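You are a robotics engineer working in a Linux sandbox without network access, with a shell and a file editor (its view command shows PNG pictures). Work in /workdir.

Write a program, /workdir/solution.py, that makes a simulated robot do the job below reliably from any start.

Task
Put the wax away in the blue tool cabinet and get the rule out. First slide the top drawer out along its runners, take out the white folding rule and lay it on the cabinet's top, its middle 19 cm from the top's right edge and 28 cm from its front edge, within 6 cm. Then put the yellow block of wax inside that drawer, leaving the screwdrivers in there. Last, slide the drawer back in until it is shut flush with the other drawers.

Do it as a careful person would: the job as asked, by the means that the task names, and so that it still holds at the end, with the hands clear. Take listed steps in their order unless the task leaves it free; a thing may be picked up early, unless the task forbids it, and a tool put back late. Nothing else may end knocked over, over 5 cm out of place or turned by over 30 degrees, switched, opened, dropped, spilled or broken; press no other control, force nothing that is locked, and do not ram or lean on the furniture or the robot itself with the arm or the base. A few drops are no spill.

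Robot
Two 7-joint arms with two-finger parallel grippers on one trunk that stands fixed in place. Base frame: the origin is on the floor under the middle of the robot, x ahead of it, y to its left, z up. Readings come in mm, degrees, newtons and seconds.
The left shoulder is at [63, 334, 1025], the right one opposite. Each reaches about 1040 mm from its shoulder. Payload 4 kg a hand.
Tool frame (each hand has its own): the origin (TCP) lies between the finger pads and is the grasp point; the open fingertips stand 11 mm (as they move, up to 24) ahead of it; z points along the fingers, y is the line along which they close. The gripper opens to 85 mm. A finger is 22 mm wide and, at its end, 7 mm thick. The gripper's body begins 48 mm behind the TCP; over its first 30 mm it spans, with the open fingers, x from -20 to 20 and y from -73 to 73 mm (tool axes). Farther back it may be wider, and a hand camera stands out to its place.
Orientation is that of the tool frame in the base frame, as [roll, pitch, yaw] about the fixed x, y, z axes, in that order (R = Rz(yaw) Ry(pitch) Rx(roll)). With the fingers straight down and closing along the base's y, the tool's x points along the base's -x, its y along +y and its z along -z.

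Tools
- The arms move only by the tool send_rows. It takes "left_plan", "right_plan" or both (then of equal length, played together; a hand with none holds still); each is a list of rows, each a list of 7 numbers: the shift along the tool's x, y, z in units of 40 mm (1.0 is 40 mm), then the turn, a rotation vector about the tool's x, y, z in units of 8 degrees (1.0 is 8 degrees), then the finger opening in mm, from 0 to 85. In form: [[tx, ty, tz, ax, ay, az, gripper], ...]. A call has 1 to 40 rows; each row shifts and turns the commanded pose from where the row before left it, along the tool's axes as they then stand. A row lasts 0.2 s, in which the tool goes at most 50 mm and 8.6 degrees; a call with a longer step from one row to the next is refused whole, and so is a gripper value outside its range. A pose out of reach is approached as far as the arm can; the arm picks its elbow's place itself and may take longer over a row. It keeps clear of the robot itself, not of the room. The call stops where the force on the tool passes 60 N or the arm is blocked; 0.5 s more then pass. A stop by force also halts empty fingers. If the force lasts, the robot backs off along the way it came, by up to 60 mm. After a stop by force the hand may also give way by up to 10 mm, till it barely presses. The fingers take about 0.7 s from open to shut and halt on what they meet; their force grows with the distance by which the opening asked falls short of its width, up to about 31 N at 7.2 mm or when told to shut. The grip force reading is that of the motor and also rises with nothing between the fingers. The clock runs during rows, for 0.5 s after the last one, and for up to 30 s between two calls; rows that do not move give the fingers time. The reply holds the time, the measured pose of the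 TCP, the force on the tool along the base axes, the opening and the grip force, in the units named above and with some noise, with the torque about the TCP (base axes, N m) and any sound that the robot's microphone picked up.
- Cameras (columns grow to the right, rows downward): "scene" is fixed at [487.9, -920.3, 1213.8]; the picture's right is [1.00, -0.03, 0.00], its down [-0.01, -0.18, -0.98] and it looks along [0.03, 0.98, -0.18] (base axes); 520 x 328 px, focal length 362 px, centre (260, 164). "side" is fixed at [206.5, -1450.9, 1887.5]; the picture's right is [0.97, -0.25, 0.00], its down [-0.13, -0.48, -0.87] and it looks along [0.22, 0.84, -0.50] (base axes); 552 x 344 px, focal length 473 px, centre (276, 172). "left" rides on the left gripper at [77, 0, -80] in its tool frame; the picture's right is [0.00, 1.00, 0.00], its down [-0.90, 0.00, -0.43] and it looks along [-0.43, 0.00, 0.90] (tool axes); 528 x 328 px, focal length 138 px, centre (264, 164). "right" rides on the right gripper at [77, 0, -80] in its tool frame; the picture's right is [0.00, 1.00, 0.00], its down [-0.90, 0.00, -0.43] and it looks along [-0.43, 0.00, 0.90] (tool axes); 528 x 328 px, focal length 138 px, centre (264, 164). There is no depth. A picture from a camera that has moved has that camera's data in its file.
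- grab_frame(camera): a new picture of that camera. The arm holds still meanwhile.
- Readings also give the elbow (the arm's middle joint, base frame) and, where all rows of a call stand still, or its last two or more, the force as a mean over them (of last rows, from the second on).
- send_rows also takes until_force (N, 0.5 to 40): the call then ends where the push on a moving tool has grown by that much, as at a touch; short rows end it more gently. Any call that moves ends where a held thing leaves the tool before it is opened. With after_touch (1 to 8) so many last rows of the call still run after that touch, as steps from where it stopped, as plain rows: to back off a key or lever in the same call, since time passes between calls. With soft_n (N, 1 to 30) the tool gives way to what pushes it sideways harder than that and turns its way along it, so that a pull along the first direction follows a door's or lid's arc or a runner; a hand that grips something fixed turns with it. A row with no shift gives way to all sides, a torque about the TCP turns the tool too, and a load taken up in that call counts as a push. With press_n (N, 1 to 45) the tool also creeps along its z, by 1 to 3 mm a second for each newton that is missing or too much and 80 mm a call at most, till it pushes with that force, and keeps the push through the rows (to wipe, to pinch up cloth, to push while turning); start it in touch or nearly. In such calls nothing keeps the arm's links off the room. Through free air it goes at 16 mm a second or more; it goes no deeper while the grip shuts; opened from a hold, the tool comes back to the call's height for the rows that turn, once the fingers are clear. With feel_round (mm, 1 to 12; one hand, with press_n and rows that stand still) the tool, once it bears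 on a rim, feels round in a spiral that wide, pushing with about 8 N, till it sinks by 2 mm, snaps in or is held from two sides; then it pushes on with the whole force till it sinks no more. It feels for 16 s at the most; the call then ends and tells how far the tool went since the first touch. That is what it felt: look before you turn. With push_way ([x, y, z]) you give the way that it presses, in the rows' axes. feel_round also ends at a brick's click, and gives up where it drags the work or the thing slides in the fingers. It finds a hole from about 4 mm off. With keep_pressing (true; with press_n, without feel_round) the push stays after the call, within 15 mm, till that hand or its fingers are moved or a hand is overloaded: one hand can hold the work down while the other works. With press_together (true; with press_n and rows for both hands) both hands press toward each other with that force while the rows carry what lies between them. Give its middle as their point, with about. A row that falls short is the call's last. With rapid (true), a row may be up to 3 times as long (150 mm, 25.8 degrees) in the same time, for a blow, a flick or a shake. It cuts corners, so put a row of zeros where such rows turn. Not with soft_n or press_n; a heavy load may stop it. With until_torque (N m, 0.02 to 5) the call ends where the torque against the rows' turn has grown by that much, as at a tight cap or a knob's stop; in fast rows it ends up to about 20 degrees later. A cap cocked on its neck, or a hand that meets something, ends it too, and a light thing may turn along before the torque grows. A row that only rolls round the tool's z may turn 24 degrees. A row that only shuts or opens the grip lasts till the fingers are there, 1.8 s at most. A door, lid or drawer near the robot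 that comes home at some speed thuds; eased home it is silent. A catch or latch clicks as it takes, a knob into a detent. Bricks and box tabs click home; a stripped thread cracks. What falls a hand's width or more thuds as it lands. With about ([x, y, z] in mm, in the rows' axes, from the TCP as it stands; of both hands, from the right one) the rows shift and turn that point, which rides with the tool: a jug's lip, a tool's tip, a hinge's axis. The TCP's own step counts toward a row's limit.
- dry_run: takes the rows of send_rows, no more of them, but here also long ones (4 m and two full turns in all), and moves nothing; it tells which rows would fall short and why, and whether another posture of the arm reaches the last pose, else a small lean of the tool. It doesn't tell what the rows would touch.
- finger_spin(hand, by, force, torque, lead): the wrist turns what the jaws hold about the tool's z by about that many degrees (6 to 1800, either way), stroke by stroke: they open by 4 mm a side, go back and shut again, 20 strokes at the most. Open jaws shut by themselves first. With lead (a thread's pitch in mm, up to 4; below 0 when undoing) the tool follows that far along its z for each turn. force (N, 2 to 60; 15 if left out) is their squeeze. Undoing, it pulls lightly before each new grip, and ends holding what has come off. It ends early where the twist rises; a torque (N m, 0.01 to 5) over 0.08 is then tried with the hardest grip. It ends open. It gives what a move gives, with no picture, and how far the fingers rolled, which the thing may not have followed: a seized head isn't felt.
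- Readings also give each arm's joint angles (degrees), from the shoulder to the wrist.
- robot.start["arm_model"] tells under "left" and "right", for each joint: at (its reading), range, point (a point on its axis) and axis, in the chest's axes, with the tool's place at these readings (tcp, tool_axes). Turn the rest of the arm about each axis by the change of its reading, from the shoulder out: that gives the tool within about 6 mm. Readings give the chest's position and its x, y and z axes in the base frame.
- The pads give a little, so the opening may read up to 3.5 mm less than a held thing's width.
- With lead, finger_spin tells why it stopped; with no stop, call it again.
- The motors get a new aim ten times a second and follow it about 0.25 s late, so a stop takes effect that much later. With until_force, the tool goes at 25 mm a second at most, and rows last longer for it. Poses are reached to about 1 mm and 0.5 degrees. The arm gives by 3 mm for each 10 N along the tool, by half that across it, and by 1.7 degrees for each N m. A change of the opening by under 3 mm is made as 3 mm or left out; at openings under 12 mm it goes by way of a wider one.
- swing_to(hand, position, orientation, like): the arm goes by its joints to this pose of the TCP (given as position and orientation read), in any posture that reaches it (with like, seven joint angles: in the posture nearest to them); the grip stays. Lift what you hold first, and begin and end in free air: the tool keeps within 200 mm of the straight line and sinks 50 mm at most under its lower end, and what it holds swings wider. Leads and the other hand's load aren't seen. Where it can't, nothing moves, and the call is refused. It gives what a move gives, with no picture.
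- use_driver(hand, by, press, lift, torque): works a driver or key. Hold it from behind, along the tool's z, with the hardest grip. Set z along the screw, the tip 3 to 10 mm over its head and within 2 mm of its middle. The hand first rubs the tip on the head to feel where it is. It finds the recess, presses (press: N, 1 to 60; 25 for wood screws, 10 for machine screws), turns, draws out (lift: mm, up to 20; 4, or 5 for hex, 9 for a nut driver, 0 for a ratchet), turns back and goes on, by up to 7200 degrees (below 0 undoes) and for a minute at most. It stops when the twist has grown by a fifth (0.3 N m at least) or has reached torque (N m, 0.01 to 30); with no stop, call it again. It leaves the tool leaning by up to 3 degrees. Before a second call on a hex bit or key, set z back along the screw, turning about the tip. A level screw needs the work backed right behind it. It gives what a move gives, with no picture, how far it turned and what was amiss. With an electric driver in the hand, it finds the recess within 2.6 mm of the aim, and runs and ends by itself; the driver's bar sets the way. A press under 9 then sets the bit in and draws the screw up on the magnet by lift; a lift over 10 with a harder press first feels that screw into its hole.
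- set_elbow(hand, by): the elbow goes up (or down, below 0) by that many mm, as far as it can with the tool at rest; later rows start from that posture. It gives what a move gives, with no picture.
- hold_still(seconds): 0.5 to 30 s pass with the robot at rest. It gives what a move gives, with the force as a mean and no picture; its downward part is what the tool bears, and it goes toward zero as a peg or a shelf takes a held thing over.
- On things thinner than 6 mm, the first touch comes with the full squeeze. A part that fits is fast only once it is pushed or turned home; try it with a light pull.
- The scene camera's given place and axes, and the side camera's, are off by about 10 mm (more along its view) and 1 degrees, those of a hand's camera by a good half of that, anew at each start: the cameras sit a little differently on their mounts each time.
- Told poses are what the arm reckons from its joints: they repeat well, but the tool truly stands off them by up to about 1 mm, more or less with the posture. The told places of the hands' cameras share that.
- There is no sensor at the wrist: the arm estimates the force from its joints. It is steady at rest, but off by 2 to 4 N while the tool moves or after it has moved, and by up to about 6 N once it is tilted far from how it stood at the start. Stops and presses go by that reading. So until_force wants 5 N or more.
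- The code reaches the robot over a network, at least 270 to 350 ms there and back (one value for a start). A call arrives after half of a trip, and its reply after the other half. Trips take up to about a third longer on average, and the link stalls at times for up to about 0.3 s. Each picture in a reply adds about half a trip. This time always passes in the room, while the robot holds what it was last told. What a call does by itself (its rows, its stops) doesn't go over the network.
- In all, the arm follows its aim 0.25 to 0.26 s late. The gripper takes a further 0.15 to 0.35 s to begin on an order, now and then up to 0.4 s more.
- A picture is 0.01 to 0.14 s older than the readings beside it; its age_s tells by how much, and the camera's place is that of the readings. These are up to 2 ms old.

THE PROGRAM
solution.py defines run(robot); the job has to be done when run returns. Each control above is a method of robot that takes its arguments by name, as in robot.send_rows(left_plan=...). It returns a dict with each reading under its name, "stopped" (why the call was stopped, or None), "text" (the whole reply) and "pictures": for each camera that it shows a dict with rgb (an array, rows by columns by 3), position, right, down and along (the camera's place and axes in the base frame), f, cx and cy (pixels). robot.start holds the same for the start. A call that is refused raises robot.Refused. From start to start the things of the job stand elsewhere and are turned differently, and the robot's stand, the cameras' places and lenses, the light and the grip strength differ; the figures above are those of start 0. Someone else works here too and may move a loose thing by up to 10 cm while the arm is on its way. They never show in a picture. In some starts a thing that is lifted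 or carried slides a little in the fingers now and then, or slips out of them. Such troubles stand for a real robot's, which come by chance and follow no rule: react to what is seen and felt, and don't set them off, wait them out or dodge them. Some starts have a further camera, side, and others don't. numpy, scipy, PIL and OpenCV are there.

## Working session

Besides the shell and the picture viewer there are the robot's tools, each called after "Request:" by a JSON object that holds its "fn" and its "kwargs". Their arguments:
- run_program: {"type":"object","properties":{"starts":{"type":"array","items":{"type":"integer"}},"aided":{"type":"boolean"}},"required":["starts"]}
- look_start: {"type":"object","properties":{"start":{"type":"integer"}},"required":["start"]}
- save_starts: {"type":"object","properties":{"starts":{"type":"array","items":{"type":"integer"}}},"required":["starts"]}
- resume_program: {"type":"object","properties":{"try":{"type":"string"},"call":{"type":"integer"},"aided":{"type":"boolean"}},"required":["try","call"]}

Start 0 reads:
time_s: 0.0
left_position: [321.2, 197.4, 1226.6]
left_orientation: [179.9, 0.3, 179.9]
left_ft_force: [0.0, 0.0, 0.0]
left_torque: [0.0, 0.0, 0.0]
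left_width: 85.1
left_grip_force: 0.0
left_joint angles: [39.5, -1.7, 12.1, 74.8, 0.6, 106.5, 152.8]
left_elbow: [55.1, 341.0, 1445.2]
right_position: [356.1, -119.6, 1171.6]
right_orientation: [-180.0, 0.0, 180.0]
right_ft_force: [0.0, 0.0, 0.0]
right_torque: [0.0, 0.0, 0.0]
right_width: 85.1
right_grip_force: 0.0
right_joint angles: [35.2, 7.0, 0.0, 75.9, 0.0, 97.1, 144.8]
right_elbow: [105.0, -305.0, 1442.0]
chest position: [0.0, -0.2, 1025.0]
chest axes: [[1.0, -0.0002, 0.0], [0.0002, 1.0, 0.0], [0.0, 0.0, 1.0]]
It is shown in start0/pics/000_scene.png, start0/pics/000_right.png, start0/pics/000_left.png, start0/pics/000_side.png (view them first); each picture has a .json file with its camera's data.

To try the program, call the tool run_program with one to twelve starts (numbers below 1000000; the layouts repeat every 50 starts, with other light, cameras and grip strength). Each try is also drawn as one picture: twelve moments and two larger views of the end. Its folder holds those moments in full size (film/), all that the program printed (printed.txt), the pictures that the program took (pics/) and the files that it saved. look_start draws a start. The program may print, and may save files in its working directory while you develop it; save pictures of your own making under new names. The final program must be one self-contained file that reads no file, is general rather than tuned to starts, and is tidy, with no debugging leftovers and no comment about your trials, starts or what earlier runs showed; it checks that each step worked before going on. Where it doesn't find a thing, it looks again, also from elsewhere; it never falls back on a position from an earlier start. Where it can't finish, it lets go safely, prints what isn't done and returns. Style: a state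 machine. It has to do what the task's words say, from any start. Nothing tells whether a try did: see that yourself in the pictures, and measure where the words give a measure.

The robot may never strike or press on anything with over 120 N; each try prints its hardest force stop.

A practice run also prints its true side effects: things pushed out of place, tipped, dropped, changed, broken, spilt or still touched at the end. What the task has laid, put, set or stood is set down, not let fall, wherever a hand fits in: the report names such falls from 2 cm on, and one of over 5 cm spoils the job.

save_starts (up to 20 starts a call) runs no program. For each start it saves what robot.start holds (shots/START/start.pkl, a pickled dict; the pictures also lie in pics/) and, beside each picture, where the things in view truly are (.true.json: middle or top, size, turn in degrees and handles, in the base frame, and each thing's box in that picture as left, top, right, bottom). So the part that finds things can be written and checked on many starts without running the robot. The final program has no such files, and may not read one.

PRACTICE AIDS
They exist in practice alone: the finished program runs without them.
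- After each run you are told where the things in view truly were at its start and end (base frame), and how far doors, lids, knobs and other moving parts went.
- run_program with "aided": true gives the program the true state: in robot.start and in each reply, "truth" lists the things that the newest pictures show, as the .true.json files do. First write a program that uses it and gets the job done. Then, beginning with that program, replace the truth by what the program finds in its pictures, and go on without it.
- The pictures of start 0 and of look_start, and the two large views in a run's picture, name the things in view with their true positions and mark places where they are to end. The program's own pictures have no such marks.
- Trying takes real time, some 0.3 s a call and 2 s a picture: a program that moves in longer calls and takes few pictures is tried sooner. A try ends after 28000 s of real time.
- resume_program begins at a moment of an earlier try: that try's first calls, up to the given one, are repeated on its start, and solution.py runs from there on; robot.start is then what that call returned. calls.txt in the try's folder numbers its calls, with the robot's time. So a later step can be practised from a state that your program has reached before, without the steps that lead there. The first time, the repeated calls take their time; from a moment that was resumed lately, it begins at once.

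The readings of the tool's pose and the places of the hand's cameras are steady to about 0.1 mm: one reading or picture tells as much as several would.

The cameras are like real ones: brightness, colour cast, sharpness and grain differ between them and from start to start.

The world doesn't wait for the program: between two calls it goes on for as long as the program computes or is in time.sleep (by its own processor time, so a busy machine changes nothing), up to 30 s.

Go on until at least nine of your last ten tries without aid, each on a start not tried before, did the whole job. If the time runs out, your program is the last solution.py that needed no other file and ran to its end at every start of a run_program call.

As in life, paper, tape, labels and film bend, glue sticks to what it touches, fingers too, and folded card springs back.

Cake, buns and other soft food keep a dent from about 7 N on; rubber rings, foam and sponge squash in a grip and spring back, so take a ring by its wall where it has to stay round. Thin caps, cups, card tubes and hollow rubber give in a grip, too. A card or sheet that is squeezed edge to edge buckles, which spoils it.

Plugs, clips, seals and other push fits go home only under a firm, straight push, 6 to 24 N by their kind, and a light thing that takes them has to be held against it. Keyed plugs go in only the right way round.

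```bash
cd /workdir; ls -laR . | head -50; for f in start0/pics/*.json; do echo $f; cat $f; echo; done; nproc; free -g; python3 -c "import cv2, scipy, numpy; print(cv2.__version__, scipy.__version__, numpy.__version__)"
```

```text
.:
total 16
drwxr-xr-x  4 agent agent 4096 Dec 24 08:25 .
drwxr-xr-x 22 root  root  4096 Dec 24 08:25 ..
drwxr-xr-x  2 agent agent 4096 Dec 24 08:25 pics
drwxr-xr-x  3 agent agent 4096 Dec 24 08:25 start0

./pics:
total 8
drwxr-xr-x 2 agent agent 4096 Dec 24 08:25 .
drwxr-xr-x 4 agent agent 4096 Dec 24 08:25 ..

./start0:
total 12
drwxr-xr-x 3 agent agent 4096 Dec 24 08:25 .
drwxr-xr-x 4 agent agent 4096 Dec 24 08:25 ..
drwxr-xr-x 2 agent agent 4096 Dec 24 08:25 pics

./start0/pics:
total 876
drwxr-xr-x 2 agent agent   4096 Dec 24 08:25 .
drwxr-xr-x 3 agent agent   4096 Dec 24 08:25 ..
-rw-r--r-- 1 agent agent    194 Jan  1  1970 000_left.json
-rw-r--r-- 1 agent agent 179644 Jan  1  1970 000_left.png
-rw-r--r-- 1 agent agent    196 Jan  1  1970 000_right.json
-rw-r--r-- 1 agent agent 240598 Jan  1  1970 000_right.png
-rw-r--r-- 1 agent agent    195 Jan  1  1970 000_scene.json
-rw-r--r-- 1 agent agent 205232 Jan  1  1970 000_scene.png
-rw-r--r-- 1 agent agent    197 Jan  1  1970 000_side.json
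-rw-r--r-- 1 agent agent 240145 Jan  1  1970 000_side.png
start0/pics/000_left.json
{"position": [244.2, 198.2, 1306.4], "right": [0.003, 1.0, -0.0006], "down": [0.9009, -0.0025, 0.4341], "along": [0.4341, -0.0018, -0.9009], "f": 137.7, "cx": 264.0, "cy": 164.0, "age_s": 0.046}
start0/pics/000_right.json
{"position": [280.4, -119.6, 1250.7], "right": [0.0018, 1.0, -0.0018], "down": [0.9034, -0.0007, 0.4288], "along": [0.4288, -0.0024, -0.9034], "f": 137.7, "cx": 264.0, "cy": 164.0, "age_s": 0.028}
start0/pics/000_scene.json
{"position": [487.9, -920.3, 1213.8], "right": [0.9996, -0.0277, 0.0], "down": [-0.005, -0.1822, -0.9832], "along": [0.0272, 0.9829, -0.1823], "f": 362.1, "cx": 260.0, "cy": 164.0, "age_s": 0.06}
start0/pics/000_side.json
{"position": [206.5, -1450.9, 1887.5], "right": [0.968, -0.2511, 0.0], "down": [-0.1255, -0.4837, -0.8662], "along": [0.2175, 0.8384, -0.4997], "f": 472.6, "cx": 276.0, "cy": 172.0, "age_s": 0.094}
2
               total        used        free      shared  buff/cache   available
Mem:               3           0           3           0           0           3
Swap:              0           0           0
4.12.0 1.16.1 2.3.5
```

View /workdir/start0/pics/000_scene.png

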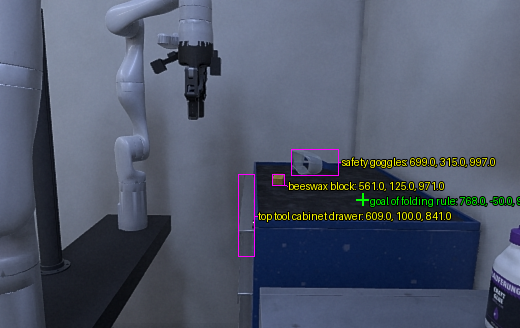

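View /workdir/start0/pics/000_right.png

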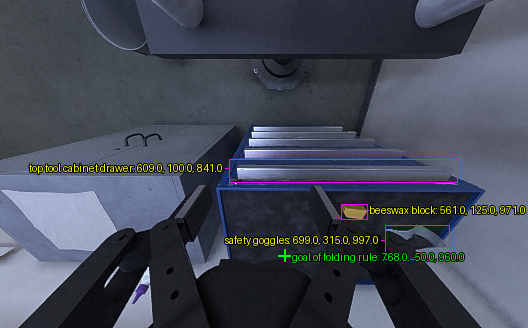

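View /workdir/start0/pics/000_left.png

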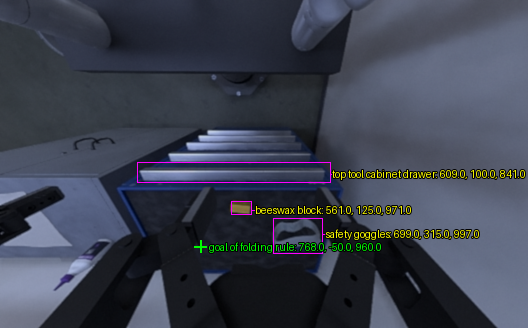

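View /workdir/start0/pics/000_side.png

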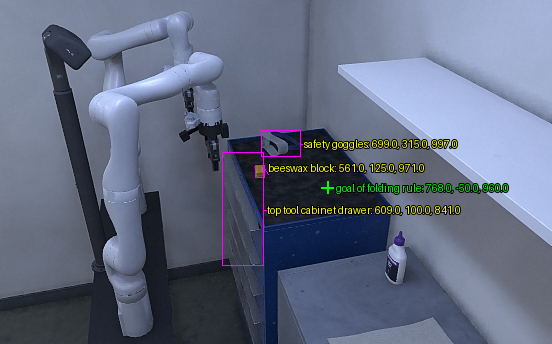

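Request:
{"fn": "save_starts", "kwargs": {"starts": [0,1,2,3,4,5,6,7,8,9,10,11,12,13,14,15,16,17,18,19]}}

```text
shots/0: start.pkl, pics/000_scene.true.json, pics/000_right.true.json, pics/000_left.true.json, pics/000_side.true.json
shots/1: start.pkl, pics/000_scene.true.json, pics/000_right.true.json, pics/000_left.true.json, pics/000_side.true.json
shots/2: start.pkl, pics/000_scene.true.json, pics/000_right.true.json, pics/000_left.true.json, pics/000_side.true.json
shots/3: start.pkl, pics/000_scene.true.json, pics/000_right.true.json, pics/000_left.true.json, pics/000_side.true.json
shots/4: start.pkl, pics/000_scene.true.json, pics/000_right.true.json, pics/000_left.true.json, pics/000_side.true.json
shots/5: start.pkl, pics/000_scene.true.json, pics/000_right.true.json, pics/000_left.true.json, pics/000_side.true.json
shots/6: start.pkl, pics/000_scene.true.json, pics/000_right.true.json, pics/000_left.true.json, pics/000_side.true.json
shots/7: start.pkl, pics/000_scene.true.json, pics/000_right.true.json, pics/000_left.true.json, pics/000_side.true.json
shots/8: start.pkl, pics/000_scene.true.json, pics/000_right.true.json, pics/000_left.true.json, pics/000_side.true.json
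shots/9: start.pkl, pics/000_scene.true.json, pics/000_right.true.json, pics/000_left.true.json, pics/000_side.true.json
shots/10: start.pkl, pics/000_scene.true.json, pics/000_right.true.json, pics/000_left.true.json, pics/000_side.true.json
shots/11: start.pkl, pics/000_scene.true.json, pics/000_right.true.json, pics/000_left.true.json, pics/000_side.true.json
shots/12: start.pkl, pics/000_scene.true.json, pics/000_right.true.json, pics/000_left.true.json, pics/000_side.true.json
shots/13: start.pkl, pics/000_scene.true.json, pics/000_right.true.json, pics/000_left.true.json, pics/000_side.true.json
shots/14: start.pkl, pics/000_scene.true.json, pics/000_right.true.json, pics/000_left.true.json, pics/000_side.true.json
shots/15: start.pkl, pics/000_scene.true.json, pics/000_right.true.json, pics/000_left.true.json, pics/000_side.true.json
shots/16: start.pkl, pics/000_scene.true.json, pics/000_right.true.json, pics/000_left.true.json, pics/000_side.true.json
shots/17: start.pkl, pics/000_scene.true.json, pics/000_right.true.json, pics/000_left.true.json, pics/000_side.true.json
shots/18: start.pkl, pics/000_scene.true.json, pics/000_right.true.json, pics/000_left.true.json, pics/000_side.true.json
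shots/19: start.pkl, pics/000_scene.true.json, pics/000_right.true.json, pics/000_left.true.json, pics/000_side.true.json
```

```bash
cd /workdir; ls shots/0 shots/0/pics; for f in shots/0/pics/*.true.json; do echo $f; cat $f; echo; done; python3 -c "
import pickle
s=pickle.load(open('shots/0/start.pkl','rb'))
for k,v in s.items():
    if k=='pictures':
        for c,p in v.items(): print(c,{a:(b if a!='rgb' else b.shape) for a,b in p.items()})
    else: print(k,':',v)
"
```

```text
shots/0:
pics
start.pkl

shots/0/pics:
000_left.json
000_left.png
000_left.true.json
000_right.json
000_right.png
000_right.true.json
000_scene.json
000_scene.png
000_scene.true.json
000_side.json
000_side.png
000_side.true.json
shots/0/pics/000_left.true.json
{"time_s": 0.0, "things": [{"name": "top tool cabinet drawer", "centre": [609.0, 100.0, 841.0], "handles": [[456.0, 100.0, 912.0]], "moves": "slides", "axis": [-1.0, 0.0, 0.0], "now": 0.0, "shut_open": [0.0, 375.0], "box": [137, 162, 330, 182]}, {"name": "tool cabinet top", "top": [718.0, 100.0, 960.0], "size": [656.0, 436.0], "yaw": -90.0}, {"name": "beeswax block", "centre": [561.0, 125.0, 971.0], "size": [60.0, 32.0, 22.0], "yaw": 82.0, "tilt": 0, "foot_top_z": [960.0, 982.0], "box": [231, 201, 251, 214]}, {"name": "safety goggles", "centre": [699.0, 315.0, 997.0], "size": [164.0, 159.0, 76.0], "yaw": -75.0, "tilt": 1, "foot_top_z": [959.0, 1036.0], "box": [273, 218, 322, 253]}]}
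shots/0/pics/000_right.true.json
{"time_s": 0.0, "things": [{"name": "top tool cabinet drawer", "centre": [609.0, 100.0, 841.0], "handles": [[456.0, 100.0, 912.0]], "moves": "slides", "axis": [-1.0, 0.0, 0.0], "now": 0.0, "shut_open": [0.0, 375.0], "box": [229, 159, 457, 182]}, {"name": "tool cabinet top", "top": [718.0, 100.0, 960.0], "size": [656.0, 436.0], "yaw": -90.0}, {"name": "beeswax block", "centre": [561.0, 125.0, 971.0], "size": [60.0, 32.0, 22.0], "yaw": 82.0, "tilt": 0, "foot_top_z": [960.0, 982.0], "box": [341, 204, 367, 219]}, {"name": "safety goggles", "centre": [699.0, 315.0, 997.0], "size": [164.0, 159.0, 76.0], "yaw": -75.0, "tilt": 1, "foot_top_z": [959.0, 1036.0], "box": [385, 225, 449, 259]}]}
shots/0/pics/000_scene.true.json
{"time_s": 0.0, "things": [{"name": "top tool cabinet drawer", "centre": [609.0, 100.0, 841.0], "handles": [[456.0, 100.0, 912.0]], "moves": "slides", "axis": [-1.0, 0.0, 0.0], "now": 0.0, "shut_open": [0.0, 375.0], "box": [238, 174, 254, 256]}, {"name": "tool cabinet top", "top": [718.0, 100.0, 960.0], "size": [656.0, 436.0], "yaw": -90.0}, {"name": "beeswax block", "centre": [561.0, 125.0, 971.0], "size": [60.0, 32.0, 22.0], "yaw": 82.0, "tilt": 0, "foot_top_z": [960.0, 982.0], "box": [272, 174, 284, 185]}, {"name": "safety goggles", "centre": [699.0, 315.0, 997.0], "size": [164.0, 159.0, 76.0], "yaw": -75.0, "tilt": 1, "foot_top_z": [959.0, 1036.0], "box": [291, 149, 338, 175]}]}
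shots/0/pics/000_side.true.json
{"time_s": 0.0, "things": [{"name": "top tool cabinet drawer", "centre": [609.0, 100.0, 841.0], "handles": [[456.0, 100.0, 912.0]], "moves": "slides", "axis": [-1.0, 0.0, 0.0], "now": 0.0, "shut_open": [0.0, 375.0], "box": [222, 152, 263, 265]}, {"name": "tool cabinet top", "top": [718.0, 100.0, 960.0], "size": [656.0, 436.0], "yaw": -90.0}, {"name": "beeswax block", "centre": [561.0, 125.0, 971.0], "size": [60.0, 32.0, 22.0], "yaw": 82.0, "tilt": 0, "foot_top_z": [960.0, 982.0], "box": [255, 165, 264, 177]}, {"name": "safety goggles", "centre": [699.0, 315.0, 997.0], "size": [164.0, 159.0, 76.0], "yaw": -75.0, "tilt": 1, "foot_top_z": [959.0, 1036.0], "box": [261, 130, 300, 156]}]}
stopped : None
text : time_s: 0.0
left_position: [321.2, 197.4, 1226.6]
left_orientation: [179.9, 0.3, 179.9]
left_ft_force: [0.0, 0.0, 0.0]
left_torque: [0.0, 0.0, 0.0]
left_width: 85.1
left_grip_force: 0.0
left_joint angles: [39.5, -1.7, 12.1, 74.8, 0.6, 106.5, 152.8]
left_elbow: [55.1, 341.0, 1445.2]
right_position: [356.1, -119.6, 1171.6]
right_orientation: [-180.0, 0.0, 180.0]
right_ft_force: [0.0, 0.0, 0.0]
right_torque: [0.0, 0.0, 0.0]
right_width: 85.1
right_grip_force: 0.0
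right_joint angles: [35.2, 7.0, 0.0, 75.9, 0.0, 97.1, 144.8]
right_elbow: [105.0, -305.0, 1442.0]
chest position: [0.0, -0.2, 1025.0]
chest axes: [[1.0, -0.0002, 0.0], [0.0002, 1.0, 0.0], [0.0, 0.0, 1.0]]
time_s : 0.0
left_position : [321.2, 197.4, 1226.6]
left_orientation : [179.9, 0.3, 179.9]
left_ft_force : [0.0, 0.0, 0.0]
left_torque : [0.0, 0.0, 0.0]
left_width : 85.1
left_grip_force : 0.0
left_joint angles : [39.5, -1.7, 12.1, 74.8, 0.6, 106.5, 152.8]
left_elbow : [55.1, 341.0, 1445.2]
right_position : [356.1, -119.6, 1171.6]
right_orientation : [-180.0, 0.0, 180.0]
right_ft_force : [0.0, 0.0, 0.0]
right_torque : [0.0, 0.0, 0.0]
right_width : 85.1
right_grip_force : 0.0
right_joint angles : [35.2, 7.0, 0.0, 75.9, 0.0, 97.1, 144.8]
right_elbow : [105.0, -305.0, 1442.0]
chest position : [0.0, -0.2, 1025.0]
chest axes : [[1.0, -0.0002, 0.0], [0.0002, 1.0, 0.0], [0.0, 0.0, 1.0]]
scene {'position': array([ 487.9, -920.3, 1213.8]), 'right': array([ 0.9996, -0.0277,  0.    ]), 'down': array([-0.005 , -0.1822, -0.9832]), 'along': array([ 0.0272,  0.9829, -0.1823]), 'f': 362.1, 'cx': 260.0, 'cy': 164.0, 'age_s': 0.06, 'rgb': (328, 520, 3)}
right {'position': array([ 280.4, -119.6, 1250.7]), 'right': array([ 0.0018,  1.    , -0.0018]), 'down': array([ 9.034e-01, -7.000e-04,  4.288e-01]), 'along': array([ 0.4288, -0.0024, -0.9034]), 'f': 137.7, 'cx': 264.0, 'cy': 164.0, 'age_s': 0.028, 'rgb': (328, 528, 3)}
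left {'position': array([ 244.2,  198.2, 1306.4]), 'right': array([ 3.e-03,  1.e+00, -6.e-04]), 'down': array([ 0.9009, -0.0025,  0.4341]), 'along': array([ 0.4341, -0.0018, -0.9009]), 'f': 137.7, 'cx': 264.0, 'cy': 164.0, 'age_s': 0.046, 'rgb': (328, 528, 3)}
side {'position': array([  206.5, -1450.9,  1887.5]), 'right': array([ 0.968 , -0.2511,  0.    ]), 'down': array([-0.1255, -0.4837, -0.8662]), 'along': array([ 0.2175,  0.8384, -0.4997]), 'f': 472.6, 'cx': 276.0, 'cy': 172.0, 'age_s': 0.094, 'rgb': (344, 552, 3)}
arm_model : {'left': {'at': [39.46, -1.65, 12.06, 74.84, 0.57, 106.54, 152.81], 'range': [[-175.0, 175.0], [-126.0, 126.0], [-175.0, 175.0], [2.0, 145.0], [-175.0, 175.0], [-117.0, 117.0], [-175.0, 175.0]], 'point': [[60.0, 330.0, -128.4], [63.4, 334.1, 0.0], [62.8, 342.9, 210.3], [55.2, 341.1, 420.6], [229.6, 243.9, 480.8], [319.6, 197.3, 511.4], [320.4, 197.3, 344.0]], 'axis': [[0.0, 0.0, -1.0], [0.6356, 0.772, 0.0], [-0.0223, 0.0183, 0.9996], [0.4603, 0.8878, -0.006], [0.8508, -0.4392, 0.2887], [0.4578, 0.8891, 0.0034], [0.0053, 0.0011, -1.0]], 'slides': [False, False, False, False, False, False, False], 'tcp': [321.2, 197.5, 201.9], 'tool_axes': [[-1.0, 0.0009, -0.0053], [0.0009, 1.0, 0.0011], [0.0053, 0.0011, -1.0]]}, 'right': {'at': [35.2, 7.05, 0.02, 75.87, 0.0, 97.11, 144.84], 'range': [[-175.0, 175.0], [-126.0, 126.0], [-175.0, 175.0], [2.0, 145.0], [-175.0, 175.0], [-117.0, 117.0], [-175.0, 175.0]], 'point': [[60.0, -330.0, -128.4], [63.1, -334.4, 0.0], [87.9, -324.7, 208.8], [105.3, -304.6, 417.6], [270.7, -180.2, 443.3], [356.5, -119.5, 456.3], [356.3, -119.4, 288.9]], 'axis': [[0.0, 0.0, 1.0], [-0.5764, 0.8172, 0.0], [-0.1003, -0.0707, -0.9924], [-0.5762, 0.8173, 0.0], [-0.8111, -0.5718, -0.1233], [-0.5762, 0.8173, 0.0], [0.0004, 0.0003, 1.0]],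 'slides': [False, False, False, False, False, False, False], 'tcp': [356.3, -119.5, 146.8], 'tool_axes': [[-1.0, -0.0004, 0.0004], [-0.0005, 1.0, -0.0003], [-0.0004, -0.0003, -1.0]]}}
```

Request:
{"fn": "save_starts", "kwargs": {"starts": [20,21,22,23,24,25,26,27,28,29]}}

```text
shots/20: start.pkl, pics/000_scene.true.json, pics/000_right.true.json, pics/000_left.true.json, pics/000_side.true.json
shots/21: start.pkl, pics/000_scene.true.json, pics/000_right.true.json, pics/000_left.true.json, pics/000_side.true.json
shots/22: start.pkl, pics/000_scene.true.json, pics/000_right.true.json, pics/000_left.true.json, pics/000_side.true.json
shots/23: start.pkl, pics/000_scene.true.json, pics/000_right.true.json, pics/000_left.true.json, pics/000_side.true.json
shots/24: start.pkl, pics/000_scene.true.json, pics/000_right.true.json, pics/000_left.true.json, pics/000_side.true.json
shots/25: start.pkl, pics/000_scene.true.json, pics/000_right.true.json, pics/000_left.true.json, pics/000_side.true.json
shots/26: start.pkl, pics/000_scene.true.json, pics/000_right.true.json, pics/000_left.true.json, pics/000_side.true.json
shots/27: start.pkl, pics/000_scene.true.json, pics/000_right.true.json, pics/000_left.true.json, pics/000_side.true.json
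shots/28: start.pkl, pics/000_scene.true.json, pics/000_right.true.json, pics/000_left.true.json, pics/000_side.true.json
shots/29: start.pkl, pics/000_scene.true.json, pics/000_right.true.json, pics/000_left.true.json, pics/000_side.true.json
```

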